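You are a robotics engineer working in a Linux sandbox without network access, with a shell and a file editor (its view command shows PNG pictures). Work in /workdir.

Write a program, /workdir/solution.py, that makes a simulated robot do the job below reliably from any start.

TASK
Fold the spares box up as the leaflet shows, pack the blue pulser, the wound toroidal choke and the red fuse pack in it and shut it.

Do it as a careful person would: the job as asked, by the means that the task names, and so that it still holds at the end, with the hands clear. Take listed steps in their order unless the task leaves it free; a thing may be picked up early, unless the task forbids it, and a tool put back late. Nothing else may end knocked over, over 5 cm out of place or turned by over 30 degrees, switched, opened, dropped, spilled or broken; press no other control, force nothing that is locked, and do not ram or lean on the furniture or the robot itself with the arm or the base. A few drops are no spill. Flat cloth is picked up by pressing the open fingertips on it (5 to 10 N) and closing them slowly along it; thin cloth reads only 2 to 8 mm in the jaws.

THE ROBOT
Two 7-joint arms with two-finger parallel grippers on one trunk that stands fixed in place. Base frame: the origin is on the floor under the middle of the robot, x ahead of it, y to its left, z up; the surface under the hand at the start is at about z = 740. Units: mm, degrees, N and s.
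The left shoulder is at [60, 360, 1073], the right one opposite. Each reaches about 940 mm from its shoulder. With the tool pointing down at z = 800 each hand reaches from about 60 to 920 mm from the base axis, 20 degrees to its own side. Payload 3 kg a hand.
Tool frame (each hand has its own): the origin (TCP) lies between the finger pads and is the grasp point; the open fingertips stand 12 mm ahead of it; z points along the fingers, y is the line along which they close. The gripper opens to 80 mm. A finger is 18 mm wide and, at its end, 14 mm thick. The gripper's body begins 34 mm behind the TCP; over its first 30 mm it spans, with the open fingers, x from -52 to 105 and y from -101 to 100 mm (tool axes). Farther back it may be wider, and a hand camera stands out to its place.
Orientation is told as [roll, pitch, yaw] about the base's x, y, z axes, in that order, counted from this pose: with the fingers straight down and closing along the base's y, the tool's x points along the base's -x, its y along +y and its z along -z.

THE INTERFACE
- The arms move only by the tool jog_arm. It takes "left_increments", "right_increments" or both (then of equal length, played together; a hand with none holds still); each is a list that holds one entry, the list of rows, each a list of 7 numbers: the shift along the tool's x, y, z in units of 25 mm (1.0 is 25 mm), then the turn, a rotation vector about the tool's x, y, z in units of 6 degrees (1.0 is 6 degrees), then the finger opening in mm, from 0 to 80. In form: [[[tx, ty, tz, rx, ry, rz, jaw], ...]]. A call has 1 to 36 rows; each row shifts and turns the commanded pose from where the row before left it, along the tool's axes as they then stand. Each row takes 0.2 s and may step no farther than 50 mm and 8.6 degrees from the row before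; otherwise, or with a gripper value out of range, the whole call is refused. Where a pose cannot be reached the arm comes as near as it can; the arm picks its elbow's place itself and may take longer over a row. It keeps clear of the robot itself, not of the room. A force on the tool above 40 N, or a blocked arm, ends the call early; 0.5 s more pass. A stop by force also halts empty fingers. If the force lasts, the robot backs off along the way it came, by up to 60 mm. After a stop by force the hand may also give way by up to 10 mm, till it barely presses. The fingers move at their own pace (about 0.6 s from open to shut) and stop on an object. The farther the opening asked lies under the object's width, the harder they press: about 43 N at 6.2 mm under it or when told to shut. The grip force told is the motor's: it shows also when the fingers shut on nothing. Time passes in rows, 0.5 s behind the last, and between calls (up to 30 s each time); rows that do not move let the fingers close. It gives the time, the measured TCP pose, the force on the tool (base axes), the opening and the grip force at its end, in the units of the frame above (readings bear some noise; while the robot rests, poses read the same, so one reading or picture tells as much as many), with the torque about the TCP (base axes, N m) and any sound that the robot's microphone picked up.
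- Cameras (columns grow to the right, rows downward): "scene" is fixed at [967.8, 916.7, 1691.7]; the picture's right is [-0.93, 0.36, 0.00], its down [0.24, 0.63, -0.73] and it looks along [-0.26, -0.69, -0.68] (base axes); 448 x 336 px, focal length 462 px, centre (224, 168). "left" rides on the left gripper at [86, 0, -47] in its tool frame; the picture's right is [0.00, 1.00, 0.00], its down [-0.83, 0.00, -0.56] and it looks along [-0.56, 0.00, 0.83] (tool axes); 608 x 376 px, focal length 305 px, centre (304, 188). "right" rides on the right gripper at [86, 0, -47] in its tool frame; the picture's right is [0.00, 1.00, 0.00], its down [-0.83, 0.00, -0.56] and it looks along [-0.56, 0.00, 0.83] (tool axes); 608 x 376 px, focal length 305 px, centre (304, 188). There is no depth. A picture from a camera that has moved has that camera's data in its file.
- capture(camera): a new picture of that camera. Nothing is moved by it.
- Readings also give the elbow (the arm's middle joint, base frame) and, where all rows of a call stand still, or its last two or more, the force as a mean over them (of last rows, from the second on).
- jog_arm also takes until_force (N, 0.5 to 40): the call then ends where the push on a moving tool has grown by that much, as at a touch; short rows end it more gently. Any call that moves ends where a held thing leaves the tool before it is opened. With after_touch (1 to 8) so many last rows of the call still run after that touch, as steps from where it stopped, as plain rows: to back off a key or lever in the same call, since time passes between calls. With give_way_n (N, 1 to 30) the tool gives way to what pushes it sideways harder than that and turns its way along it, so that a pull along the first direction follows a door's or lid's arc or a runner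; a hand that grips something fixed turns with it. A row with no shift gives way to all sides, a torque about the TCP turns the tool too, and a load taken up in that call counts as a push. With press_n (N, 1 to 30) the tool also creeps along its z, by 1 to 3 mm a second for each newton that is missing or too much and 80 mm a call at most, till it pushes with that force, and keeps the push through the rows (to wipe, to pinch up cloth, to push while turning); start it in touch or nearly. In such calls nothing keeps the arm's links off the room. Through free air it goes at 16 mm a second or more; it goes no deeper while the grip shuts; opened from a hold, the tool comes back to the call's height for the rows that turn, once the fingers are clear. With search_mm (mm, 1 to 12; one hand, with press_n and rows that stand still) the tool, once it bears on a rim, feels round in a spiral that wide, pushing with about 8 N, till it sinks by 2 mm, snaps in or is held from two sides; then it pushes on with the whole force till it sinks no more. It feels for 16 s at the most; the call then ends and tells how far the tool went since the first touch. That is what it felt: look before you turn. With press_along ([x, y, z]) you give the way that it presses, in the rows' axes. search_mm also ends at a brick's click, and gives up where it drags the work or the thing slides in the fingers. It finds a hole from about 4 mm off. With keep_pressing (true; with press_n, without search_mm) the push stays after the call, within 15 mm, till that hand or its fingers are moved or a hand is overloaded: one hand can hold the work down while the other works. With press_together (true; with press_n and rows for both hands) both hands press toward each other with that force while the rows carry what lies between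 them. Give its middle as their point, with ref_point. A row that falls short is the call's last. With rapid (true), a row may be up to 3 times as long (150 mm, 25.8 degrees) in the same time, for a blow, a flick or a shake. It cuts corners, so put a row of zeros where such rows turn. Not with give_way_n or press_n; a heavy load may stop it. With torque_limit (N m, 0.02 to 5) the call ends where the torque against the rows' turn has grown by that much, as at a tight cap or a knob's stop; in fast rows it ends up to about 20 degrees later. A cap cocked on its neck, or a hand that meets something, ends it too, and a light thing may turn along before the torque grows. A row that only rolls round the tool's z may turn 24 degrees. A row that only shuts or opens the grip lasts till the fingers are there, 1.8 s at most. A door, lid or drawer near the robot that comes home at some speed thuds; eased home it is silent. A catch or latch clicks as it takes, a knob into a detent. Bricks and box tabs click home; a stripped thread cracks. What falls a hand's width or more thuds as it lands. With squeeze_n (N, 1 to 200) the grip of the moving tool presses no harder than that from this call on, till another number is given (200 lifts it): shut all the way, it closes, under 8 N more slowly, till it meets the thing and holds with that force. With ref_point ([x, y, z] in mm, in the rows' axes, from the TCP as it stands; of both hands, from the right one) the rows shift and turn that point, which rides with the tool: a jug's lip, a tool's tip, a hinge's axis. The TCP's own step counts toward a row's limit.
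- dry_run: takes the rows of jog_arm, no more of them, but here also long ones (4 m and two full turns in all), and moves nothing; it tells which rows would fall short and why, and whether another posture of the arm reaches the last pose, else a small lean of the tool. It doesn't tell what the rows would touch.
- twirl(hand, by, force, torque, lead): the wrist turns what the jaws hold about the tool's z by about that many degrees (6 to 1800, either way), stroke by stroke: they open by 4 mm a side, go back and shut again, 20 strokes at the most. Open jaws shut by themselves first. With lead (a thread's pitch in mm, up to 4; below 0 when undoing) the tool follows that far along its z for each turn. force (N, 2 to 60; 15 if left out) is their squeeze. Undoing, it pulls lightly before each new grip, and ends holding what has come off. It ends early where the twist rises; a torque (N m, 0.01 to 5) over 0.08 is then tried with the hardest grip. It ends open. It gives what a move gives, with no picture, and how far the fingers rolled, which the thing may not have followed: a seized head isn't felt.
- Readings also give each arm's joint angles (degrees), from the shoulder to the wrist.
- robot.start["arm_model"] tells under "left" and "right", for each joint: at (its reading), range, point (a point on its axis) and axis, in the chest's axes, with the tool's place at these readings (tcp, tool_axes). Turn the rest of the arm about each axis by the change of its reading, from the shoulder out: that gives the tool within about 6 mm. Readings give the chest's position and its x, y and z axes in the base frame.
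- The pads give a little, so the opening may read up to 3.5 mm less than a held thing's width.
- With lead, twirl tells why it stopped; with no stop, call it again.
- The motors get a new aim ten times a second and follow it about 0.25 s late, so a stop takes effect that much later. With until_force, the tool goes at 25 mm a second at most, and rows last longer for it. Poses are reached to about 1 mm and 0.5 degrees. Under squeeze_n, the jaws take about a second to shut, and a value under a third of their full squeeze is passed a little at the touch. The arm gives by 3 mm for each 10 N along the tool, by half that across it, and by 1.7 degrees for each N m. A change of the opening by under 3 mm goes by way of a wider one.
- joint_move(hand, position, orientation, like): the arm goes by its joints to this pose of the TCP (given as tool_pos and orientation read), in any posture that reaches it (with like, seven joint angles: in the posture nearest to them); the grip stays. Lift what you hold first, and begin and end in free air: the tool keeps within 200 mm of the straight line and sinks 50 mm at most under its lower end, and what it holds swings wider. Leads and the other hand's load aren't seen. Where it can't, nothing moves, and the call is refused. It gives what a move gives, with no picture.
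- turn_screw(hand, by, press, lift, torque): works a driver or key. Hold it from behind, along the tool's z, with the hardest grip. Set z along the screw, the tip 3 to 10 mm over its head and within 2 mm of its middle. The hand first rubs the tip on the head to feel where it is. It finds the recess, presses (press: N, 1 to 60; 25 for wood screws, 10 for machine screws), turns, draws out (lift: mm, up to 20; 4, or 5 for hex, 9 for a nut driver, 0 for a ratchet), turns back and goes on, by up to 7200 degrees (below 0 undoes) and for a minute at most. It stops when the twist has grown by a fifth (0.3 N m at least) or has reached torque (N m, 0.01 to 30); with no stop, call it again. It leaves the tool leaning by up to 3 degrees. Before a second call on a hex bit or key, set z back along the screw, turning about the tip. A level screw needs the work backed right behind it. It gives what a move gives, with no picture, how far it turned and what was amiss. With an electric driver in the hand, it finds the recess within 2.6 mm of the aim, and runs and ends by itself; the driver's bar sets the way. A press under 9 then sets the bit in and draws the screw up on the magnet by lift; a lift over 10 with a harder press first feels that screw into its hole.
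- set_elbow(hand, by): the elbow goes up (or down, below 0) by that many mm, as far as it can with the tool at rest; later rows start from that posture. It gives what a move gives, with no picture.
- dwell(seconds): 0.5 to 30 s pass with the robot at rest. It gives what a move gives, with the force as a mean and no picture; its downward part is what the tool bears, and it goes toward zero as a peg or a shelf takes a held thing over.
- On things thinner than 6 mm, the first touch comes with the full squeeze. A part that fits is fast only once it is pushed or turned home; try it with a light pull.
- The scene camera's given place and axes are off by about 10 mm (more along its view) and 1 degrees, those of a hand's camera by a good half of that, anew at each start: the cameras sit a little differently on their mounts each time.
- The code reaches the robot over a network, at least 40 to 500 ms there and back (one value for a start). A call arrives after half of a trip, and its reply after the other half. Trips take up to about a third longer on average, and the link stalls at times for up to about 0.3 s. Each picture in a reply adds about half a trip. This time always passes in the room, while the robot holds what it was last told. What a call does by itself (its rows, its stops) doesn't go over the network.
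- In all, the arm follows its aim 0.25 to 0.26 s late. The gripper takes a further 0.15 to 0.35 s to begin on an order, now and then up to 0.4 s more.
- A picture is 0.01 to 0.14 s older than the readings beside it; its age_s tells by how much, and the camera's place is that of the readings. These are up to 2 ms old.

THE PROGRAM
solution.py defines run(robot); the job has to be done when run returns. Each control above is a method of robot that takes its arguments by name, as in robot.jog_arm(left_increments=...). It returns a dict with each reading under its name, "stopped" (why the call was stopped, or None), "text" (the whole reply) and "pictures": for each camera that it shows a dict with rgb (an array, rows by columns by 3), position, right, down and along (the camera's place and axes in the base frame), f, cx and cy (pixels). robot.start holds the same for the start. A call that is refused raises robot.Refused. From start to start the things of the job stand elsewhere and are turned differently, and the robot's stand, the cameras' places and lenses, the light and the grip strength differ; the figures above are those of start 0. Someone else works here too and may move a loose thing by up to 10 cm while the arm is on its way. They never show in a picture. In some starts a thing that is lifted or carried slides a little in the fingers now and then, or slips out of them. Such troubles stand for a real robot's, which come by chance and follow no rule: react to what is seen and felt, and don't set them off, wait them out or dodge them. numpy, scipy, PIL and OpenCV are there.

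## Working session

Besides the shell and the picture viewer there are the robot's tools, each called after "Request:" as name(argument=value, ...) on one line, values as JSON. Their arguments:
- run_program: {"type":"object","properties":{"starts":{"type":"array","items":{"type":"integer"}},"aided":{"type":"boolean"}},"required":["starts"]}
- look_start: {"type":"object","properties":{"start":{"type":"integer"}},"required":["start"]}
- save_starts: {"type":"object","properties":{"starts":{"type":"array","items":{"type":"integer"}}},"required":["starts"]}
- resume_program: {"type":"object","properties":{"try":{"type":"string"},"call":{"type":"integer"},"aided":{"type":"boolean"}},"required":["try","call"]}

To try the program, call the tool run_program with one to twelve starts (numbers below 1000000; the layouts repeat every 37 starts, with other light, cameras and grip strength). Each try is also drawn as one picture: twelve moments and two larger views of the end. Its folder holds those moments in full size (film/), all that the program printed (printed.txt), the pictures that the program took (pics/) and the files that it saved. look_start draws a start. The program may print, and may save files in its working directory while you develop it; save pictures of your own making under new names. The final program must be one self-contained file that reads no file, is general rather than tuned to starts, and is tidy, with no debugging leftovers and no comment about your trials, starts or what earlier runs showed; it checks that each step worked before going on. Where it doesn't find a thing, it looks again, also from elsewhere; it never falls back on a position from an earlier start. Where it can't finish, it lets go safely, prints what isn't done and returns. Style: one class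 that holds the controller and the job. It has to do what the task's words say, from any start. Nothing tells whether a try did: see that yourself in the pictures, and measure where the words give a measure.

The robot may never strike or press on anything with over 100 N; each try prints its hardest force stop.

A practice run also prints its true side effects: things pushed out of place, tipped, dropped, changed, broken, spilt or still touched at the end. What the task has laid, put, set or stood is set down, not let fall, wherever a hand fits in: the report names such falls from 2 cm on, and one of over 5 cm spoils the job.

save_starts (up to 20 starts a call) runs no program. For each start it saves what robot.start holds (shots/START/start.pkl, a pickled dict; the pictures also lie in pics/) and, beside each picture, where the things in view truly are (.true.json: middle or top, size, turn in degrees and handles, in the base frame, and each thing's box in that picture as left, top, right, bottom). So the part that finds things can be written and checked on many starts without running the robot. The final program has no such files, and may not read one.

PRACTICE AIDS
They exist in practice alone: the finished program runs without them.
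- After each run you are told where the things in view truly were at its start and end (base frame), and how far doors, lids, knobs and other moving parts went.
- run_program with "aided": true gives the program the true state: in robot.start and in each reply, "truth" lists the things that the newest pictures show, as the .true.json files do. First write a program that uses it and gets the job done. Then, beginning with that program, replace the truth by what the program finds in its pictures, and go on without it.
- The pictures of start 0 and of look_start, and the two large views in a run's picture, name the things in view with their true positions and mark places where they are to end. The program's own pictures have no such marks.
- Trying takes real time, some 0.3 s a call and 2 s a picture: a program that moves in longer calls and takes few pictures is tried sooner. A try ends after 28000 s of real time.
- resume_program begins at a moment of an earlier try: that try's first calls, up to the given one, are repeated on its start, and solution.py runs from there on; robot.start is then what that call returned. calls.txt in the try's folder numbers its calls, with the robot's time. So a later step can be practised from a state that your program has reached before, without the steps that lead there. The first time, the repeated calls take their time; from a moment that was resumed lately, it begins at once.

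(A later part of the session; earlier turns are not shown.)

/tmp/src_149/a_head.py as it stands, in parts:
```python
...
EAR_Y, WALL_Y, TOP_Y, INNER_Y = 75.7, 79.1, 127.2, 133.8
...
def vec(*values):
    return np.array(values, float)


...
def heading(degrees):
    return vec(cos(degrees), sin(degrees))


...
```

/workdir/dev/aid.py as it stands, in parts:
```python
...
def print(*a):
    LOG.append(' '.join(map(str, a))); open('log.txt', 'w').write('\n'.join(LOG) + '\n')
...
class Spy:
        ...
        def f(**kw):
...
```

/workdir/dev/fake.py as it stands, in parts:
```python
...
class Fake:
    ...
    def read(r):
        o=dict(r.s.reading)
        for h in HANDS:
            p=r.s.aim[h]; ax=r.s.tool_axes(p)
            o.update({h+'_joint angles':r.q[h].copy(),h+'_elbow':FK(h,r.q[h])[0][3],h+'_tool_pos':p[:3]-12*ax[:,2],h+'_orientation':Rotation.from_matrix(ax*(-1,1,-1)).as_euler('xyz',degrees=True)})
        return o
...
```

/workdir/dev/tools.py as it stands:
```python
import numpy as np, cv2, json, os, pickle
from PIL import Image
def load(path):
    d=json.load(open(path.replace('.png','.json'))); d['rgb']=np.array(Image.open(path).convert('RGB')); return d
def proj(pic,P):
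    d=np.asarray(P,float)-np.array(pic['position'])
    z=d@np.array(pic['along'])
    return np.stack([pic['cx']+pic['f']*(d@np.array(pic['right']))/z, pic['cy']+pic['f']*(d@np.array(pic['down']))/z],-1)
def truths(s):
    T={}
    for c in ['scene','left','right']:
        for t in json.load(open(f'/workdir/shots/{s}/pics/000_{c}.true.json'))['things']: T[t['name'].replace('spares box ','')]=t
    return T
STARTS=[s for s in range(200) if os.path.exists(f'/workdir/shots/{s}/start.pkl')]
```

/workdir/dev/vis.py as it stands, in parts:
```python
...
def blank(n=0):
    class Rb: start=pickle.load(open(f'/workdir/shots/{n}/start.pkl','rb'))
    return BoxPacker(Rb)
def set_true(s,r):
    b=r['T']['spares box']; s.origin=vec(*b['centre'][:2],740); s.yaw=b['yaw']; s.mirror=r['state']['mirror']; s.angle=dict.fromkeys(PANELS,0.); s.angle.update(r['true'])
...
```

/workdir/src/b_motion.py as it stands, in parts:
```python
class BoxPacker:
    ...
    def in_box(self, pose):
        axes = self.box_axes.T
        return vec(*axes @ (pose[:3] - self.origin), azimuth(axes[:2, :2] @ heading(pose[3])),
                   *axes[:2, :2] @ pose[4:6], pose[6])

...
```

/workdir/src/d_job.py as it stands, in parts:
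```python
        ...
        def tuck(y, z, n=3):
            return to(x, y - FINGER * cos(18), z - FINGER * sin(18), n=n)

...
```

```bash
cd /workdir && cat > dev/TK <<'E'
#!/usr/bin/env python3
"""TK glob: where the flap's edge lies on the tucker's finger (up along it, gap) in each call of the tuck."""
exec(open('/workdir/dev/vis.py').read())
out=[]
for d in sorted(glob.glob('/workdir/runs/'+sys.argv[1])):
    try: R={r['n']:r for r in map(pickle.loads,pickle.load(open(d+'/records.pkl','rb')))}; L=[l for l in open(d+'/log.txt') if ' shut_lid ' in l]
    except Exception: continue
    s=blank(); t=''; top=0
    for l in L:
        r=R[int(l.split()[0][1:])]; a=r['true']; sl=a['back wall']+a['lid']
        if not 149<sl<172: continue
        set_true(s,r); B=s.in_box(r['meas'][r['state']['tray_hand']])
        tip=vec(WALL_Y,1.5)+48.1*heading(a['back wall'])+148*heading(sl)+39.8*heading(sl+a['flap'])
        c=B[1:3]+9*heading(18); F=[x.split() for x in re.findall(r'F\[([^\]]*)\]',l)]; top=max(top,*(abs(int(f[2])) for f in F))
        if (tip-c)@heading(18)>20 and t and sl>160: break
        t+=f" | s{sl:.0f} f{a['flap']:.0f} up{(tip-c)@heading(108) if (tip-c)@heading(18)<6 else (tip-c)[1]/.95:.0f} y{tip[0]:.0f} "+'/'.join(f[2] for f in F)
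    if t: out.append((top,d[14:17]+d.split('start')[1]+t))
out.sort()
for _,t in out if len(out)<26 else out[:10]+out[-14:]: print(t[:230])
E
chmod +x dev/TK; dev/TK '1[1-4]*'
```

```text
136268 | s157 f66 up13 y-87 2 | s155 f109 up6 y-60 -2 | s164 f118 up-13 y-56 2/-1 | s169 f110 up-23 y-60 3/-2 | s170 f96 up-30 y-70 1
135264 | s157 f66 up11 y-86 1 | s154 f105 up10 y-61 -4 | s164 f120 up-12 y-54 4/-2 | s168 f107 up-22 y-62 4/-2 | s170 f97 up-29 y-69 0
145399 | s154 f66 up18 y-85 1 | s152 f98 up16 y-65 -4 | s163 f115 up-12 y-57 3/-2 | s166 f103 up-19 y-66 4/-2 | s167 f97 up-26 y-70 0
115278 | s157 f66 up14 y-87 2 | s154 f111 up9 y-58 -5 | s164 f122 up-11 y-53 4/-2 | s168 f111 up-21 y-60 5/-3 | s169 f95 up-26 y-70 1
118303 | s156 f66 up14 y-86 2 | s153 f106 up12 y-61 -5 | s163 f122 up-11 y-53 5/-3 | s168 f109 up-23 y-61 5/-2 | s169 f96 up-28 y-70 0
126277 | s157 f66 up11 y-86 1 | s154 f108 up9 y-60 -4 | s165 f122 up-15 y-53 5/-2 | s168 f110 up-24 y-60 5/-2 | s169 f96 up-30 y-70 1
126282 | s157 f66 up12 y-87 2 | s154 f107 up10 y-60 -5 | s164 f119 up-14 y-55 5/-2 | s168 f110 up-22 y-60 5/-2 | s170 f96 up-31 y-69 0
126283 | s156 f66 up15 y-86 2 | s153 f107 up14 y-60 -5 | s163 f122 up-9 y-52 5/-3 | s167 f114 up-20 y-57 5/-2 | s169 f96 up-29 y-70 0
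126285 | s156 f67 up13 y-86 1 | s152 f105 up14 y-61 -5 | s163 f122 up-11 y-53 4/-2 | s167 f110 up-19 y-60 4/-2 | s169 f97 up-28 y-69 0
135277 | s157 f67 up13 y-86 2 | s154 f104 up9 y-63 -5 | s164 f119 up-13 y-55 4/-2 | s168 f106 up-24 y-63 4/-2 | s169 f96 up-28 y-70 0
115284 | s156 f66 up10 y-86 2 | s153 f110 up8 y-58 -5 | s163 f122 up-14 y-51 9/-3 | s167 f115 up-24 y-57 8/-3 | s170 f96 up-32 y-69 0
117303 | s156 f65 up19 y-86 0 | s154 f114 up11 y-56 -4 | s164 f122 up-9 y-52 9/-5 | s169 f118 up-21 y-55 7/-4 | s170 f96 up-29 y-69 0
126287 | s156 f66 up13 y-86 1 | s153 f111 up10 y-56 -4 | s162 f123 up-8 y-52 9/-5 | s167 f119 up-20 y-54 8/-4 | s169 f97 up-30 y-70 -1
136278 | s156 f66 up15 y-86 1 | s152 f111 up11 y-57 -4 | s162 f124 up-7 y-51 9/-4 | s168 f120 up-21 y-54 7/-3 | s169 f96 up-29 y-70 0
145389 | s155 f66 up16 y-85 1 | s150 f106 up17 y-58 -9 | s162 f124 up-8 y-51 8/-3 | s167 f118 up-19 y-54 7/-2 | s168 f97 up-28 y-70 1
115294 | s155 f67 up17 y-85 2 | s151 f114 up14 y-55 -5 | s160 f124 up-6 y-50 8/-3 | s165 f121 up-14 y-53 10/-4 | s169 f94 up-29 y-70 0
126291 | s156 f66 up18 y-86 1 | s153 f110 up11 y-58 -4 | s161 f115 up-4 y-56 10/-5 | s161 f95 up-5 y-66 -1 | s160 f99 up-6 y-63 -1 | s166 f100 up-19 y-65 4/-1 | s170 f92 up-29 y-69 2/1
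115286 | s156 f66 up13 y-86 1 | s154 f117 up8 y-54 -4 | s161 f123 up-6 y-51 11/-6 | s160 f98 up-6 y-65 0 | s160 f103 up-7 y-61 0 | s167 f107 up-20 y-60 4/-4 | s171 f92 up-32 y-69 2/0
126288 | s154 f66 up20 y-85 2 | s151 f110 up14 y-57 -3 | s161 f118 up-6 y-55 11/-4 | s162 f110 up-9 y-61 2 | s162 f117 up-11 y-56 -1 | s168 f122 up-21 y-53 4/-2 | s171 f95 up-29 y-71 3/-2 | s169 f94 up-29 y-70 0
136294 | s156 f66 up14 y-86 2 | s153 f117 up10 y-53 -4 | s161 f124 up-2 y-50 11/-6 | s160 f102 up-3 y-62 1 | s159 f113 up-4 y-54 -1 | s165 f120 up-14 y-52 8/-6 | s171 f93 up-29 y-69 1/0
145402 | s156 f66 up15 y-86 2 | s155 f116 up6 y-55 -3 | s161 f117 up-4 y-54 13/-6 | s160 f108 up-4 y-57 -1 | s159 f111 up-5 y-55 -1 | s167 f120 up-19 y-51 2/-1 | s172 f91 up-29 y-69 0/0 | s172 f91 up-34 y-69 1
145405 | s155 f67 up17 y-85 3 | s153 f118 up11 y-53 -5 | s160 f125 up-0 y-50 12/-5 | s157 f116 up3 y-51 0 | s156 f124 up4 y-45 -2 | s160 f125 up-1 y-47 15/-8 | s159 f113 up-2 y-54 1 | s159 f120 up-2 y-49 -1 | s163 f122 up-6 y-49 1
126293 | s156 f-12 up66 y-89 2 | s160 f-46 up70 y-77 0 | s168 f-60 up58 y-79 10/-4 | s163 f-44 up66 y-83 1 | s163 f-50 up67 y-79 0 | s166 f-58 up66 y-78 16/-7 | s164 f-50 up68 y-79 1 | s163 f-52 up68 y-78 1 | s166 f-59 up68 y-77 1
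115276 | s156 f52 up23 y-92 2 | s155 f116 up7 y-55 -3 | s160 f118 up-2 y-53 14/-6 | s158 f115 up1 y-53 0 | s156 f121 up2 y-47 -2 | s160 f120 up-0 y-49 20/-10 | s158 f120 up-0 y-48 2 | s158 f123 up0 y-46 -2 | s163 f122 up-5 y-48 16
```

```bash
cd /workdir && ls && diff -r src /tmp/src_149; grep -n "def shut_lid" -A110 src/d_job.py
```

```text
__pycache__
dev
pics
runs
shots
solution.py
src
start0
diff -r src/d_job.py /tmp/src_149/d_job.py
527,532c527,528
<         if self.angle['lid'] < 18:
<             rest, wall_up, over = min(self.lid_slope(), 35), 98, 130
<             overlaps = (30, 48, 60, 95), (20, 11, 11, 42)  # the dip draws the flap clear of the palm
<         else:  # a lid that has sprung open is first pushed at its foot, lest its wings catch on the ears
<             rest, wall_up, over = self.lid_slope(), min(90 + self.angle['lid'], 143), 147
<             overlaps = (wall_up, over), (143, 42)
---
>         rest = min(self.lid_slope(), 35)
>         wall_rises = (rest, 98) if self.angle['lid'] < 18 else (70, 155)  # a creased lid draws the wall up later
535c531
<             wall = np.interp(slope, (rest, wall_up), (min(rest, self.angle['back wall']), 90))
---
>             wall = np.interp(slope, wall_rises, (rest, 90))
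537c533,534
<             along, overlap = max(slope, 90 - lean), np.interp(slope, *overlaps)
---
>             along = max(slope, 90 - lean)
>             overlap = np.interp(slope, (30, 48, 60, 95), (20, 11, 11, 42))  # the dip draws the flap clear of the palm
547c544
<         start['y'] += 12 + FLAP_WIDTH * max(0, cos(rest + 50))
---
>         start['y'] += 12 + FLAP_WIDTH * cos(rest + 50)
553,562c550,556
<         self.go(pusher, on_lid(rest - 3, n=3), *map(on_lid, np.linspace(rest + 2, wall_up, 14)))
<         self.go(pusher, *map(on_lid, np.linspace(wall_up, over, 7)))
<         self.go(tucker, tuck(-118, 30), tuck(-122, 84))
<         self.go(pusher, *map(on_lid, np.linspace(over, 158, 7)))
<         self.go(tucker, tuck(-90, 83), tuck(-87, 70), tuck(-80, 61))
<         for reach in (-65, -58, -51):
<             self.go(tucker, tuck(reach, 62, 4))
<             self.move({pusher: [on_lid(166, n=5), on_lid(170, n=4), to(n=2)],
<                        tucker: [tuck(reach, 66, 5), tuck(reach - 3, 65, 4)]})
<             if self.force(pusher)[2] + 2 * self.force(tucker)[2] < 6:  # else the flap stands on the front wall
---
>         self.go(pusher, on_lid(rest - 3, n=3), *(on_lid(a) for a in np.linspace(rest + 2, 130, 20)))
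>         self.go(tucker, tuck(-118, 30), tuck(-118, 70))
>         self.go(pusher, *(on_lid(a) for a in np.linspace(135, 158, 6)))
>         for reach in (-62, -55, -49):
>             self.go(tucker, tuck(reach, 69, 8))
>             self.move({pusher: [on_lid(166, n=5), to(n=2)], tucker: [tuck(reach, 66, 5)]})
>             if self.force(pusher)[2] < 10:
564c558,559
<             self.go(pusher, on_lid(158, n=3))
---
>             self.go(pusher, on_lid(158, n=2))
>         self.move({pusher: [on_lid(170, n=4)], tucker: [tuck(-69, 65, 4)]})
524:    def shut_lid(self):
525-        """One hand swings the lid over; the other keeps the box from sliding and then tucks the flap in."""
526-        pusher, tucker, x = self.lid_hand, self.tray_hand, 26
527-        if self.angle['lid'] < 18:
528-            rest, wall_up, over = min(self.lid_slope(), 35), 98, 130
529-            overlaps = (30, 48, 60, 95), (20, 11, 11, 42)  # the dip draws the flap clear of the palm
530-        else:  # a lid that has sprung open is first pushed at its foot, lest its wings catch on the ears
531-            rest, wall_up, over = self.lid_slope(), min(90 + self.angle['lid'], 143), 147
532-            overlaps = (wall_up, over), (143, 42)
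533-
534-        def on_lid(slope, **more):
535-            wall = np.interp(slope, (rest, wall_up), (min(rest, self.angle['back wall']), 90))
536-            lean = np.interp(slope, (28, 55, 130, 158, 170, 178), (12, 22, 22, 31, 31, 22))
537-            along, overlap = max(slope, 90 - lean), np.interp(slope, *overlaps)
538-            corner = vec(WALL_Y, CARD / 2) + (TOP_Y - WALL_Y) * heading(wall) + (FLAP_Y - TOP_Y) * heading(slope)
539-            off = CARD / 2 + FINGER * abs(sin(along + lean))
540-            return to(-x, *corner - overlap * heading(along) + off * heading(along - 90), ly=lean, **more)
541-
542-        def tuck(y, z, n=3):
543-            return to(x, y - FINGER * cos(18), z - FINGER * sin(18), n=n)
544-
545-        start, to_shoulder = on_lid(rest - 3), unit(((SHOULDER[tucker] - self.origin) @ self.box_axes)[:2] - (x, -100))
546-        sway = 22 * to_shoulder[0] * max(0, -to_shoulder[1])  # leaning straight toward the shoulder keeps the elbow in
547-        start['y'] += 12 + FLAP_WIDTH * max(0, cos(rest + 50))
548-        self.station({pusher: dict(start, az=90, lx=0, jaw=40),
549-                      tucker: dict(tuck(-100, 30), az=-90, lx=0, ly=0, jaw=0)})
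550-        self.move({pusher: [dict(start, n=6)], tucker: [tuck(-100, 110), dict(tuck(-100, 75), lx=sway, ly=-18)]})
551-        self.untwist(tucker)
552-        self.go(tucker, tuck(-100, 30), tuck(-82, 30))
553-        self.go(pusher, on_lid(rest - 3, n=3), *map(on_lid, np.linspace(rest + 2, wall_up, 14)))
554-        self.go(pusher, *map(on_lid, np.linspace(wall_up, over, 7)))
555-        self.go(tucker, tuck(-118, 30), tuck(-122, 84))
556-        self.go(pusher, *map(on_lid, np.linspace(over, 158, 7)))
557-        self.go(tucker, tuck(-90, 83), tuck(-87, 70), tuck(-80, 61))
558-        for reach in (-65, -58, -51):
559-            self.go(tucker, tuck(reach, 62, 4))
560-            self.move({pusher: [on_lid(166, n=5), on_lid(170, n=4), to(n=2)],
561-                       tucker: [tuck(reach, 66, 5), tuck(reach - 3, 65, 4)]})
562-            if self.force(pusher)[2] + 2 * self.force(tucker)[2] < 6:  # else the flap stands on the front wall
563-                break
564-            self.go(pusher, on_lid(158, n=3))
565-        self.go(tucker, tuck(-100, 66))
566-        self.go(pusher, on_lid(176, n=3), on_lid(181, n=4), to(n=10), to(z=75, n=3), to(y=130, z=150, ly=8, n=5))
567-        self.go(tucker, to(y=-95, z=85, lx=sway / 2, ly=-9, n=3))
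568-        self.untwist(tucker)
569-        self.travel(tucker, to(y=-70, z=130, lx=0, ly=0, n=3))
570-
571-    def lid_slope(self):
572-        return self.angle['back wall'] + self.angle['lid']
573-
574-    def is_shut(self):
575-        return self.lid_slope() > 173 and self.angle['back wall'] > 78
576-
577-    def shut(self):
578-        self.step('shutting the lid', self.is_shut, self.shut_lid, dict(zip(BACK, (89, 92, 87))))
579-
580-    # ------------------------------------------------------------------ the job
581-
582-    def run(self):
583-        to_do = {'finding the things': self.find_all, 'folding the tray': self.fold_tray,
584-                 'folding the lid': self.fold_lid, 'packing the parts': self.pack, 'shutting the box': self.shut}
585-        try:
586-            for name, stage in list(to_do.items()):
587-                stage()
588-                del to_do[name]
589-        except (RuntimeError, InterruptedError, self.robot.Refused) as trouble:
590-            print(f'Stopped, since {trouble}. Not done: {", ".join(to_do)}.')
591-            with contextlib.suppress(InterruptedError, self.robot.Refused):
592-                self.let_go()
593-                self.rise()
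```

```bash
cd /workdir && cat src/a_head.py src/b_motion.py
```

```text
"""Folds the spares box up, packs the three parts into it and shuts it.

The job is planned in the box frame: its origin lies on the table under the middle of the box's
floor, y points to the lid and z up. The "lid hand" works from the +y and -x sides and the "tray
hand" from the -y and +x sides; x is mirrored where that keeps the arms from crossing.

A hand's pose is [x, y, z, az, lx, ly, jaw]: the point between the fingertips, the azimuth of its
camera, the lean of its wrist toward x and y, and the opening. Units are mm, degrees and N.
"""
import contextlib
import itertools
import re

import cv2
import numpy as np
from scipy.optimize import differential_evolution
from scipy.spatial.transform import Rotation

HANDS = ('left', 'right')
CAMERAS = (*HANDS, 'scene')
BACKDROP, INNER_FACE, OUTER_FACE = range(3)
FINGER_ROW = 284  # the fingers fill a hand's picture from here down
GOOD_FIT, POOR_FIT = .66, .55  # shares of the box's edges that the pictures bear out
CAMERA_SPREAD = (5, 5, 5, .7, .7, .7, 2.5)
POSE = ('x', 'y', 'z', 'az', 'lx', 'ly', 'jaw')
CALL_ROWS = 36
TABLE = 740.0
SHOULDER = {'left': np.array([60., 360, 1073]), 'right': np.array([60., -360, 1073])}
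MID_ROLL = -45.0  # the middle of the last joint's range
MID_AZIMUTH = {'left': 97., 'right': 263.}  # a camera's azimuth at that roll, with the hand over the box
UPPER_ARM, FOREARM = 327.0, 393.0
ELBOW_CRANKS = (14.3, 12.5)  # angles by which the elbow lies off the axes of the upper arm and the forearm
ARM_FOLDED, ARM_CRAMPED, ARM_SPAN = 235.0, 275.0, 708.0  # from shoulder to wrist: least, least with ease and most
ARM_GIVE = .38  # mm for each newton
LEAST_ELBOW_Y = -400.0  # the wall may be close behind the right shoulder
HIGH_Z = 260.0  # fingertips at this height keep the gripper above the leaflet
PARKING = {'left': ((430, 340, 1040), (440, 430, 1040)), 'right': ((470, -170, 1030), (530, -260, 1250))}
HOVER = 76.0  # height over a grasp from which the last look is taken
FINGER = 9.0  # half a finger's width
FINGER_END = 14.0  # a fingertip's thickness
SKIM = 0.9  # height at which a fingertip meets the edge of flat card

# The blank's creases, and the widths of the panels beyond them.
SIDE_X, SIDE_WIDTH = 81.5, 48.3
WING_X, WING_WIDTH = 77.0, 39.5
FLAP_Y, FLAP_WIDTH = 275.2, 39.8
EAR_Y, WALL_Y, TOP_Y, INNER_Y = 75.7, 79.1, 127.2, 133.8
CARD = 3.0

# Each panel's parent, outward azimuth and outline from its crease on. Only the half at +x is given.
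HALF_BLANK = {
    'floor': (None, 90, [(SIDE_X, -WALL_Y), (SIDE_X, WALL_Y)]),
    'front wall': ('floor', -90, [(83, -WALL_Y), (83, -TOP_Y)]),
    'wall top': ('front wall', -90, [(78.5, -TOP_Y), (78.5, -INNER_Y)]),
    'inner wall': ('wall top', -90, [(78.5, -INNER_Y), (75.5, -180)]),
    'back wall': ('floor', 90, [(SIDE_X, WALL_Y), (SIDE_X, TOP_Y)]),
    'lid': ('back wall', 90, [(WING_X, TOP_Y), (WING_X, FLAP_Y)]),
    'flap': ('lid', 90, [(72, FLAP_Y), (61, 315)]),
    '{} side': ('floor', 0, [(SIDE_X, -EAR_Y), (129.8, -EAR_Y), (129.8, EAR_Y), (SIDE_X, EAR_Y)]),
    '{} front ear': ('{} side', -90, [(84.7, -EAR_Y), (84.7, -135), (118, -135), (127.8, -116), (127.8, -EAR_Y)]),
    '{} back ear': ('{} side', 90, [(84.7, EAR_Y), (84.7, 131), (118, 131), (127.8, 112), (127.8, EAR_Y)]),
    '{} wing': ('lid', 0, [(WING_X, 132), (92, 137), (105, 152), (116.5, 174), (116.5, 254), (WING_X, 270)]),
}

FRONT, BACK = ('front wall', 'wall top', 'inner wall'), ('back wall', 'lid', 'flap')

# The angles at which a panel may come to rest.
RANGES = {'floor': (0, 0), 'side': (0, 115), 'front ear': (-45, 115), 'back ear': (-45, 115),
          'front wall': (0, 93), 'wall top': (0, 95), 'inner wall': (0, 125),
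          'back wall': (0, 92), 'lid': (-5, 120), 'wing': (0, 125), 'flap': (0, 110)}

# Size of each part, and its place in the box with the camera's azimuth there.
PULSER, CHOKE, FUSES = 'blue pulser', 'wound toroidal choke', 'red fuse pack'
PARTS = {PULSER: (46, 55, 21), CHOKE: (42, 42, 20), FUSES: (52, 30, 20)}
PLACES = {PULSER: (20, -25, -90), CHOKE: (26, 41, -90), FUSES: (-39, 12, 180)}

# The ways in which a part can lie, as rotation vectors.
FLAT = (0, 0, 0)
ON_A_SIDE = [(90, 0, 0), (0, 90, 0)]
TIPPED = {PULSER: ON_A_SIDE, CHOKE: [(104, 0, 0), (-104, 0, 0), (180, 0, 0)], FUSES: ON_A_SIDE}

# The leaflet's printed face, from the middle of its foot; it leans back toward +y.
LEAFLET = np.array([(-210, 0, 0), (210, 0, 0), (210, 134, 265), (-210, 134, 265)], float)

# The gripper's body, its camera and the wrist: spans in the tool's x and y and in height over the fingertips.
HAND_BOXES = [((-27, 27), (-100, 100), (46, 115)),
              ((-52, 105), (-25, 25), (52, 100)),
              ((-52, 52), (-52, 52), (115, 280))]


def vec(*values):
    return np.array(values, float)


def unit(v):
    return v / np.linalg.norm(v)


def cos(degrees):
    return np.cos(np.radians(degrees))


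def sin(degrees):
    return np.sin(np.radians(degrees))


def heading(degrees):
    return vec(cos(degrees), sin(degrees))


def azimuth(v):
    return np.degrees(np.arctan2(v[1], v[0]))


def corner_angle(a, b, opposite):
    return np.degrees(np.arccos(np.clip((a ** 2 + b ** 2 - opposite ** 2) / (2 * a * b), -1, 1)))


def wrap(angle, middle=0.0):
    return (angle - middle + 180) % 360 - 180 + middle


def ramp(value, nought, one):
    return np.clip((value - nought) / (one - nought), 0, 1)


def sample(image, pixels):
    return cv2.remap(image.astype(np.float32, copy=False), pixels.astype(np.float32), None, cv2.INTER_LINEAR,
                     borderMode=cv2.BORDER_REPLICATE)


def rotation(rotvec):
    return cv2.Rodrigues(np.radians(np.asarray(rotvec, float)))[0]


def along_outline(corners, spacing):
    """Points along a closed outline, and the outline's direction at each."""
    points, directions = [], []
    for start, end in zip(corners, np.roll(corners, -1, 0)):
        count = int(np.linalg.norm(end - start) / spacing) + 1
        points += [start + (end - start) * (i + .5) / count for i in range(count)]
        directions += [unit(end - start)] * count
    return np.array(points), np.array(directions)


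def rectangle(centre, yaw, size, z):
    corners = np.array([(-1, -1, 0), (1, -1, 0), (1, 1, 0), (-1, 1, 0)]) * size / 2
    return corners @ rotation((0, 0, yaw)).T + (*centre[:2], z)


def whole_blank():
    """Each panel's parent, a point on its crease, the crease's direction and the outline in the card's middle plane."""
    panels = {}
    for name, (parent, az, half) in HALF_BLANK.items():
        for word, side in (('left', -1), ('right', 1)):
            corners = half if '{}' in name else half + [(-x, y) for x, y in half[::-1]]
            outline = np.array([(side * x, y, CARD / 2) for x, y in corners])
            crease = vec(sin(az), -side * cos(az), 0)
            panels[name.format(word)] = parent and parent.format(word), outline[0], crease, outline
    return panels


def edge_samples(outline):
    """Pairs of close points along the edges of both faces."""
    points, directions = along_outline(outline, 7)
    pairs = np.stack([points, points + directions], 1)
    return np.concatenate([pairs + (0, 0, side * CARD / 2) for side in (-1, 1)])


PANELS = whole_blank()
ANGLE_LIMITS = np.array([RANGES[re.sub('left |right ', '', name)] for name in PANELS], float)
EDGE_SAMPLES = {name: edge_samples(panel[3]) for name, panel in PANELS.items()}
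CHOKE_RING = np.array([(*radius * heading(az), z) for radius, z in ((16, -2), (18, 2), (16, 6), (12, 8))
                       for az in range(0, 360, 20)])


def lowest(cost, bounds, guess, effort):
    guess = np.clip(guess, bounds[:, 0] + 1e-6, bounds[:, 1] - 1e-6)
    return differential_evolution(cost, bounds, x0=guess, popsize=7, maxiter=effort, tol=0, polish=False, seed=0).x


def prepared(camera, picture):
    """A picture, cut off above the fingers, with the colour maps that the fits use."""
    rgb = picture['rgb'][:FINGER_ROW if camera in HANDS else None]
    red, green, blue = np.moveaxis(np.log(cv2.GaussianBlur(rgb.astype(np.float32), (0, 0), .9) + 6), 2, 0)
    warmth, tint = red - blue, green - (red + blue) / 2
    greyish = (abs(warmth) < .3) & (abs(tint) < .1)
    if greyish.any():
        warmth, tint = warmth - np.percentile(warmth[greyish], 25), tint - np.median(tint[greyish])
    brown = ramp(warmth, .25, .42) * ramp(tint, -.08, -.02) * ramp(tint, .28, .2)
    colours = {PULSER: warmth < -.4, CHOKE: tint > .11 + abs(warmth - .1) / 14, FUSES: (tint < -.2) & (warmth > .35)}
    step = 9 if camera in HANDS else 5
    grid = np.mgrid[4:rgb.shape[1]:step, 4:rgb.shape[0]:step].reshape(2, -1).T
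    return dict(picture, camera=camera, position=vec(*picture['position']),
                axes=np.column_stack([picture[key] for key in ('right', 'down', 'along')]),
                light=green, warmth=warmth, grid=grid, brown=cv2.blur(brown, (5, 5))[grid[:, 1], grid[:, 0]],
                black=(green < np.median(green) - 1.1) & (abs(warmth) < .35), colours=colours)


def coloured_points(part, tilt, eye):
    """Points whose hull is what an eye sees of a part's colour, both from the part's middle.

    The pulser's ends are black. So is the choke's base, which counts when it may hide the ring.
    """
    signs, half = np.array(list(itertools.product((-1, 1), repeat=3))), vec(*PARTS[part]) / 2
    if part == CHOKE:
        return CHOKE_RING if tilt == FLAT else np.r_[CHOKE_RING, signs * (21, 21, 2.5) - (0, 0, 7.5)]
    if part == PULSER:
        return signs[(signs * eye > (half[0] + np.linalg.norm(eye) / 9, np.inf, 0)).any(1)] * (half - (0, 1.5, 0))
    return signs * half


def shifted(pose, shift):
    return vec(*pose[:3] + shift, *pose[3:])


def to(x=None, y=None, z=None, **more):
    """A waypoint in the box frame; what it leaves out stays as it is. n is its least number of rows."""
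    return {key: value for key, value in dict(x=x, y=y, z=z, **more).items() if value is not None}


class BoxPacker:
    def __init__(self, robot):
        self.robot = robot
        self.reading = robot.start
        self.aim = {hand: self.measured(hand) for hand in HANDS}
        self.origin, self.yaw, self.mirror = vec(0, 0, TABLE), 0.0, 1
        self.lid_hand, self.tray_hand = HANDS
        self.first_origin = self.origin
        self.angle = dict.fromkeys(PANELS, 0.0)
        self.free_z = HIGH_Z
        self.parts, self.leaflet = {}, None
        self.carrier, self.tried_grasps = None, []
        self.camera_fix = {camera: np.zeros(7) for camera in CAMERAS}  # shift, turn, per cent of focal length

    # ------------------------------------------------------------------ frames

    @property
    def box_axes(self):
        return rotation((0, 0, self.yaw)) * (self.mirror, 1, 1)

    @staticmethod
    def tool_axes(pose):
        return rotation((-pose[5], pose[4], 0)) @ rotation((0, 0, pose[3])) * (1, -1, -1)

    @staticmethod
    def other(hand):
        return HANDS[1 - HANDS.index(hand)]

    def measured(self, hand):
        axes = Rotation.from_euler('xyz', self.reading[hand + '_orientation'], degrees=True).as_matrix()
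        axes = axes * (-1, 1, -1)
        up = -axes[:, 2]
        lean = heading(azimuth(up)) * np.degrees(np.arctan2(np.hypot(*up[:2]), up[2]))
        camera = azimuth(rotation((lean[1], -lean[0], 0)) @ axes[:, 0])
        return vec(*(self.reading[hand + '_tool_pos'] - 12 * up), wrap(camera, MID_AZIMUTH[hand]), *lean,
                   np.clip(self.reading[hand + '_width'], 0, 80))

    def in_box(self, pose):
        axes = self.box_axes.T
        return vec(*axes @ (pose[:3] - self.origin), azimuth(axes[:2, :2] @ heading(pose[3])),
                   *axes[:2, :2] @ pose[4:6], pose[6])

    def in_base(self, hand, pose):
        axes = self.box_axes
        camera = wrap(azimuth(axes[:2, :2] @ heading(pose[3])), MID_AZIMUTH[hand])
        return vec(*(axes @ pose[:3] + self.origin), camera, *axes[:2, :2] @ pose[4:6], pose[6])

    def over_floor(self, point):
        return (abs(self.box_axes.T @ (point - self.origin)) < WALL_Y).all()

    def resolve(self, hand, waypoint, before=None):
        """The pose in the base frame that a waypoint stands for."""
        local = self.in_box(self.aim[hand] if before is None else before)
        return self.in_base(hand, vec(*(waypoint.get(key, value) for key, value in zip(POSE, local))))

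    def waypoint(self, pose):
        return dict(zip(POSE, self.in_box(pose)))

    def place(self, hand):
        return self.in_box(self.measured(hand))

    def force(self, hand):
        return self.box_axes.T @ self.reading[hand + '_force']

    def wrist(self, hand, pose):
        axes = self.tool_axes(pose)
        top = pose[:3] - 222 * axes[:, 2]
        return top + 88 * unit(axes[:, :2] @ axes[:, :2].T @ (SHOULDER[hand] - top))

    def stretch(self, hand, pose):
        return np.linalg.norm(self.wrist(hand, pose) - SHOULDER[hand])

    def strain(self, hand, poses):
        """By how much these poses lie too near the shoulder or too far from it."""
        stretches = [self.stretch(hand, pose) for pose in poses]
        return max(0, ARM_FOLDED - min(stretches), max(stretches) - ARM_SPAN - 5)

    def posture(self, hand, pose):
        """About what the joints read at a pose when the elbow points straight up."""
        reach = self.wrist(hand, pose) - SHOULDER[hand]
        span, az, side = min(np.linalg.norm(reach), ARM_SPAN + 4), azimuth(reach), np.sign(SHOULDER[hand][1])
        lift = np.degrees(np.arccos(unit(reach)[2])) - corner_angle(UPPER_ARM, span, FOREARM) - ELBOW_CRANKS[0]
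        bend = 180 + sum(ELBOW_CRANKS) - corner_angle(UPPER_ARM, FOREARM, span)
        tilt = 180 - lift - bend + pose[4:6] @ heading(az)
        return vec(-side * az, lift, 0, bend, 0, tilt, side * (pose[3] - 180 - az))

    def within_reach(self, hand, waypoint):
        """The waypoint, drawn in if far from the shoulder; lowered and put off if the elbow would stick out."""
        pose = self.resolve(hand, waypoint)
        inward = (SHOULDER[hand] - pose[:3])[:2]
        over_leaflet = np.interp(abs(inward[1]), (55, 120), (HIGH_Z, 135))
        pose[2] = min(pose[2], TABLE + max(over_leaflet, np.linalg.norm(inward) - 190))
        while self.stretch(hand, pose) > ARM_SPAN:
            pose[:2] += 4 * unit(inward)
        while self.stretch(hand, pose) < ARM_FOLDED:
            pose[:2] -= 4 * unit(inward)
        return dict(waypoint, **to(*self.in_box(pose)[:3]))

    def lid_is_far(self):
        return self.box_axes[:2, 1] @ self.origin[:2] > 0

    def share_work(self):
        """The lid goes to the hand on the side that it points to."""
        leftward = heading(azimuth(self.origin) + 83)
        self.lid_hand, self.tray_hand = HANDS if heading(self.yaw + 90) @ leftward > 0 else HANDS[::-1]
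        self.mirror = -1 if (heading(self.yaw) @ leftward > 0) == (self.lid_hand == 'left') else 1

    # ------------------------------------------------------------------ motion

    def interpolate(self, hand, waypoints, before=None):
        pose, poses = self.aim[hand] if before is None else before, []
        for waypoint in waypoints:
            goal = self.resolve(hand, waypoint, pose)
            step = goal - pose
            rows = np.ceil(max(np.linalg.norm(step[:3]) / 40, np.linalg.norm(step[3:6]) / 7.5, waypoint.get('n', 1)))
            poses += [vec(*(pose + step * i / rows)[:6], goal[6]) for i in range(1, int(rows) + 1)]
            pose = goal
        return poses

    def increments(self, pose, poses):
        rows = []
        for goal in poses:
            old, new = self.tool_axes(pose), self.tool_axes(goal)
            shift = goal[:3] - pose[:3] - 12 * (new[:, 2] - old[:, 2])
            turn = Rotation.from_matrix(old.T @ new).as_rotvec(degrees=True)
            rows.append(vec(*old.T @ shift / 25, *turn / 6, goal[6]).tolist())
            pose = goal
        return [rows]

    def jog(self, tracks, **options):
        rows = {hand + '_increments': self.increments(self.aim[hand], poses) for hand, poses in tracks.items()}
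        self.reading = self.robot.jog_arm(**rows, **options)
        self.aim.update({hand: poses[-1].copy() for hand, poses in tracks.items()})
        text = self.reading['text']
        if self.reading['stopped'] or 'out of reach' in text:
            for hand in HANDS:
                self.aim[hand][:6] = self.measured(hand)[:6]
        return text

    def move(self, paths, resumes=2, **options):
        """Leads the hands through their waypoints together, going on after a passing jolt. Returns what was told."""
        tracks = {hand: self.interpolate(hand, waypoints) for hand, waypoints in paths.items()}
        told = ''
        while any(tracks.values()):
            rows = max(map(len, tracks.values()))
            tracks = {hand: poses + poses[-1:] * (rows - len(poses)) for hand, poses in tracks.items()}
            before = {hand: self.aim[hand].copy() for hand in HANDS}
            call = {hand: poses[:CALL_ROWS] for hand, poses in tracks.items()}
            text = self.jog(call, **options)
            told += text
            stop = self.reading['stopped'] or ''
            short = [hand for hand, poses in call.items() if np.linalg.norm((poses[-1] - self.aim[hand])[:3]) > 6]
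            if not stop and not short:
                tracks = {hand: poses[CALL_ROWS:] for hand, poses in tracks.items()}
                continue
            wound_up = re.search('(left|right) hand out of reach.*joint [13][, 0-9]* at its end', text)
            if resumes and re.search('the other arm|arm on something outside', text):
                for hand in HANDS:
                    self.raise_elbow(hand, -30, 400 if 'the other arm' in text else 40)
            elif resumes and not stop and wound_up:
                self.reading = self.robot.set_elbow(hand=wound_up.group(1), by=-50)
                if self.aim[wound_up.group(1)][2] > TABLE + 75:
                    self.untwist(wound_up.group(1))
            elif not resumes or not stop:
                raise InterruptedError(stop.split(';')[0] or 'a hand could not reach its place')
            resumes, options = resumes - 1, {}
            row = re.search(r'row (\d+)', stop or text)
            done = max(0, (int(row.group(1)) if row else min(rows, CALL_ROWS)) - 2)
            for hand in HANDS:
                rest = ([before[hand]] + tracks[hand])[done:] if hand in tracks else [before[hand]]
                tracks[hand] = [self.aim[hand] + (rest[0] - self.aim[hand]) * i / 4 for i in (1, 2, 3)] + rest
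        return told

    def go(self, hand, *waypoints, **options):
        return self.move({hand: waypoints}, **options)

    def travel(self, hand, *waypoints):
        """Moves a hand through free air. Near the shoulder the elbow swings out, so it is put back every few rows."""
        poses = self.interpolate(hand, waypoints)
        while poses:
            rows = 3 if min(self.stretch(hand, pose) for pose in poses[:12]) < 480 else 12
            self.go(hand, *map(self.waypoint, poses[:rows]), resumes=0)
            poses = poses[rows:]
            if self.aim[hand][2] > TABLE + 125:
                self.untwist(hand)

    def raise_elbow(self, hand, least, most):
        """Raises an elbow that has swung outward by less or more than that."""
        outward = unit(np.cross((0, 0, SHOULDER[hand][1]), self.wrist(hand, self.aim[hand]) - SHOULDER[hand]))
        if not least < (self.reading[hand + '_elbow'] - SHOULDER[hand]) @ outward < most:
            self.reading = self.robot.set_elbow(hand=hand, by=100)

    def untwist(self, hand):
        """Turns back an arm that has rolled about itself, lest its elbow swing wide or a joint come to its end."""
        _, _, upper_roll, _, fore_roll, _, _ = self.reading[hand + '_joint angles']
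        if abs(upper_roll) > 25 or abs(fore_roll) > 35 or self.reading[hand + '_elbow'][1] < LEAST_ELBOW_Y:
            like = self.posture(hand, self.aim[hand])
            here = dict(position=self.reading[hand + '_tool_pos'], orientation=self.reading[hand + '_orientation'])
            with contextlib.suppress(self.robot.Refused):
                self.reading = self.robot.joint_move(hand=hand, like=like.tolist(), **here)

    def upward(self, hand):
        return to(z=max(self.within_reach(hand, to(z=self.free_z))['z'], self.aim[hand][2] - TABLE), n=3)

    def rise(self):
        try:
            self.move({hand: [self.upward(hand)] for hand in HANDS})
        except InterruptedError:
            back = {hand: shifted(pose, 25 * unit(SHOULDER[hand] - pose[:3])) for hand, pose in self.aim.items()}
            self.move({hand: [to(*self.in_box(back[hand])[:3], n=3), self.upward(hand)] for hand in HANDS})

    def station(self, places, height=None):
        """Brings both hands above new places. Where one has to turn, they first make room for each other."""
        for hand in HANDS:
            self.untwist(hand)
        places = {hand: self.within_reach(hand, dict(place, z=height or self.free_z)) for hand, place in places.items()}
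        goals = {hand: self.resolve(hand, places[hand]) for hand in HANDS}
        paths = {hand: [self.upward(hand)] for hand in HANDS}
        steps = [goals[hand] - self.aim[hand] for hand in HANDS]
        if any(abs(step[3]) > 20 or step[2] < -50 for step in steps):
            rows = int(max(max(abs(step[3]) / 7, np.linalg.norm(step[:3]) / 35) for step in steps)) + 1
            for poses, n in ((self.aim, 4), (goals, rows)):
                local = {hand: self.in_box(poses[hand]) for hand in HANDS}
                apart = unit(vec(-1, 1))
                lack = max(0, 250 - (local[self.lid_hand] - local[self.tray_hand])[:2] @ apart)
                for hand, share in ((self.lid_hand, .5), (self.tray_hand, -.5)):
                    x, y = local[hand][:2] + apart * lack * share
                    z = max(self.free_z, places[hand]['z'], self.upward(hand)['z'])
                    paths[hand].append(self.within_reach(hand, to(x, y, z, az=local[hand][3], lx=0, ly=0, n=n)))
        self.move({hand: paths[hand] + [dict(places[hand], n=4)] for hand in HANDS})
        for hand in HANDS:
            self.untwist(hand)
            self.aim[hand][:6] += .4 * (self.measured(hand) - self.aim[hand])[:6]
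        return places

    def hold_and_reach(self, worker, start, hold, height=CARD, press=20):
        """The worker goes down to its start while the other hand pins the card to the table."""
        holder = self.other(worker)
        self.station({worker: start, holder: hold})
        self.move({worker: [dict(start, z=70)], holder: [dict(hold, z=70)]})
        for hand in HANDS:
            self.untwist(hand)
        touch = height + FINGER * sin(np.hypot(hold['lx'], hold['ly']))
        self.move({worker: [dict(start, z=start['z'] + 9, n=2), to(z=start['z'] + 3, n=3), to(z=start['z'], n=4)],
                   holder: [dict(hold, z=touch + 8, n=2), to(z=touch + 1, n=3), to(z=touch - press / 2.3, n=4)]})
        if self.force(holder)[2] < .8 * press:
            self.bear_on(holder, lambda depth: to(z=touch - depth), vec(0, 0, 1), press / 2.3 + 2.5, press - 1)

    def skim_table(self, hand, dip):
        """Brings the fingertips' lowest corner, dip under their middle, to just above the table top."""
        for _ in range(4):
            z = self.place(hand)[2] - dip
            if z < 1.4 and self.force(hand)[2] < 3:
                return
            self.aim[hand][2] += z - SKIM if z >= 1.4 else -.7
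            self.go(hand, to(z=SKIM + dip, n=max(1, int(z * 1.5))))

    def bear_on(self, hand, waypoint_at, away, depth, push):
        """Pushes deeper until the card pushes back along `away`; returns the depth that it took."""
        lack = 0
        for _ in range(3):
            depth += min(2.5, lack / 1.5)
            self.go(hand, dict(waypoint_at(depth), n=4), to(n=2), resumes=4)
            lack = push - self.force(hand) @ away
            if lack < 2.5:
                break
        return depth
```

```bash
cd /workdir && cat dev/TK; echo ------; cat dev/mk; echo -----; cat dev/S; echo ----; cat dev/final; ls dev; grep -n "def step" -A45 src/d_job.py
```

```text
#!/usr/bin/env python3
"""TK glob: where the flap's edge lies on the tucker's finger (up along it, gap) in each call of the tuck."""
exec(open('/workdir/dev/vis.py').read())
out=[]
for d in sorted(glob.glob('/workdir/runs/'+sys.argv[1])):
    try: R={r['n']:r for r in map(pickle.loads,pickle.load(open(d+'/records.pkl','rb')))}; L=[l for l in open(d+'/log.txt') if ' shut_lid ' in l]
    except Exception: continue
    s=blank(); t=''; top=0
    for l in L:
        r=R[int(l.split()[0][1:])]; a=r['true']; sl=a['back wall']+a['lid']
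        if not 149<sl<172: continue
        set_true(s,r); B=s.in_box(r['meas'][r['state']['tray_hand']])
        tip=vec(WALL_Y,1.5)+48.1*heading(a['back wall'])+148*heading(sl)+39.8*heading(sl+a['flap'])
        c=B[1:3]+9*heading(18); F=[x.split() for x in re.findall(r'F\[([^\]]*)\]',l)]; top=max(top,*(abs(int(f[2])) for f in F))
        if (tip-c)@heading(18)>20 and t and sl>160: break
        t+=f" | s{sl:.0f} f{a['flap']:.0f} up{(tip-c)@heading(108) if (tip-c)@heading(18)<6 else (tip-c)[1]/.95:.0f} y{tip[0]:.0f} "+'/'.join(f[2] for f in F)
    if t: out.append((top,d[14:17]+d.split('start')[1]+t))
out.sort()
for _,t in out if len(out)<26 else out[:10]+out[-14:]: print(t[:230])
------
#!/bin/bash
# mk 'python statements' [class] [run call]
cd /workdir; cat src/[a-d]_*.py dev/aid.py > solution.py
python3 - "$@" >> solution.py <<'P'
import sys,glob,pickle
a=sys.argv[1:]; cls=a[1] if len(a)>1 else 'Aided'
print(f"def run(robot):\n    s = {cls}(robot)")
if len(a)>2:
    f=sorted(glob.glob(f'/workdir/runs/{a[2]}*/records.pkl'),key=len)[0]
    R=[pickle.loads(r) for r in pickle.load(open(f,'rb'))]; r=[r for r in R if r['n']<=int(a[3])][-1]
    print(f"    r = pickle.loads({pickle.dumps(r)!r}); s.__dict__.update(r['state']); s.robot.T = {{**r['T'], **s.robot.T}}; s.robot.n = {a[3]}; s.angle.setdefault('floor', 0.)")
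print("    try:\n        "+a[0]+"\n    except Exception: print(traceback.format_exc()[-600:])")
P
-----
#!/bin/bash
# short log: only troubles and the last state
for d in /workdir/runs/$1*; do echo "== $(basename $d)"; python3 - $d/log.txt <<'P'
import sys,re
st={};n=0
for l in open(sys.argv[1]):
    l=re.sub(' +',' ',l.strip()).replace('[ ','[')
    if l.startswith(('yaw','refused joint_move')) or not l: continue
    if not l.startswith('#'): print('  '+l[:160]); continue
    f=l.split()[1]; st.update({k:v for k,v in re.findall(r' ([A-Z]+)=(-?\d+)',l)})
    if f=='bear_on' and l.endswith((': th',': t')): continue
    if '//' in l and 'click' not in l:
        n+=1
        if n<14: print('  '+re.sub(r' (e[lr]|flip.)=-?\d+|approached as far as the arm can|; the commanded.*','',l)[:210])
print('  end',' '.join(k+v for k,v in st.items()))
P
done
----
#!/bin/bash
cd /workdir; cat src/[a-e]_*.py > solution.py; python3 -m py_compile solution.py && cp solution.py /tmp/final_$(date +%H%M).py
ALL
E
F
G
L
P
PB
PP
PR
Q
S
ST
T
TK
V
X
aid.py
clr.py
e1.py
e10.py
e11.py
e12.py
e13.py
e14.py
e15.py
e2.py
e3.py
e4.py
e5.py
e6.py
e7.py
e8.py
e9.py
ed.py
fake.py
final
gap.py
gap2.py
gaps.py
kin.py
lay.py
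lay2.py
lib.py
lib2.py
lk.py
mk
need.py
paper.py
pb.py
pbs.py
pp.py
pv.py
scan.py
sheet.py
show.py
sl.py
st.py
sw.py
t1.py
tk.py
tools.py
top.py
v1.py
v2.py
v3.py
vis.py
wall.py
4:    def step(self, what, done, action, expected=None, tries=3):
5-        """Repeats an action, which should leave panels at the expected angles, until the pictures show it done."""
6-        for _ in range(tries):
7-            if done():
8-                return
9-            try:
10-                action()
11-            except InterruptedError as trouble:
12-                print(f'{what}: {trouble}')
13-                self.let_go()
14-            self.rise()
15-            self.survey(expected or {})
16-        if not done():
17-            raise RuntimeError(f'{what} did not work')
18-
19-    def crowding(self, axis):
20-        """From 0 to 1, how much room to the side the far arm needs when the hands work along the box's x or y."""
21-        in_line = self.box_axes[:2, axis] @ unit(self.origin[:2]) * (-1, 1)[axis]
22-        far_hand = self.lid_hand if in_line > 0 else self.tray_hand
23-        return np.interp(abs(in_line), {'left': (.85, 1), 'right': (.55, .92)}[far_hand], (0, 1))
24-
25-    def stagger(self):
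26-        return 15 + 30 * self.crowding(1)
27-
28-    def crease(self, panel):
29-        """Hand, point on the crease, outward azimuth, width and the hand's lean along the crease, to its own side."""
30-        if panel == 'flap':
31-            return self.lid_hand, vec(-15, FLAP_Y), 90, FLAP_WIDTH, vec(-14, 0)
32-        hand, side, az = (self.lid_hand, -1, 180) if 'left' in panel else (self.tray_hand, 1, 0)
33-        if 'side' in panel:
34-            x, width, spots, best, sway = SIDE_X, SIDE_WIDTH, range(-50, 51, 5), -side * 30 * self.crowding(0), 0
35-        else:
36-            x, width, spots = WING_X, WING_WIDTH, range(190, 236, 5)
37-            best, sway = (200 + 25 * self.crowding(0), 0) if side < 0 else (200, -12)
38-
39-        def room(y):
40-            pose = self.in_base(hand, vec(side * (x + width + 16), y, 0, az, 0, sway, 2 if sway else 30))
41-            return min(8, self.clearance(hand, pose, self.obstacles())) - abs(y - best) / 20
42-
43-        return hand, vec(side * x, max(spots, key=room)), az, width, vec(0, sway)
44-
45-    def lift_edge(self, hand, across, outward, width, angle, crush=0):
46-        """Catches a flat panel's edge by friction and bends it up, so that a gap stays under it.
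47-
48-        The finger's arc shrinks by crush on the way, which drives the crease down onto the table.
49-        """
```

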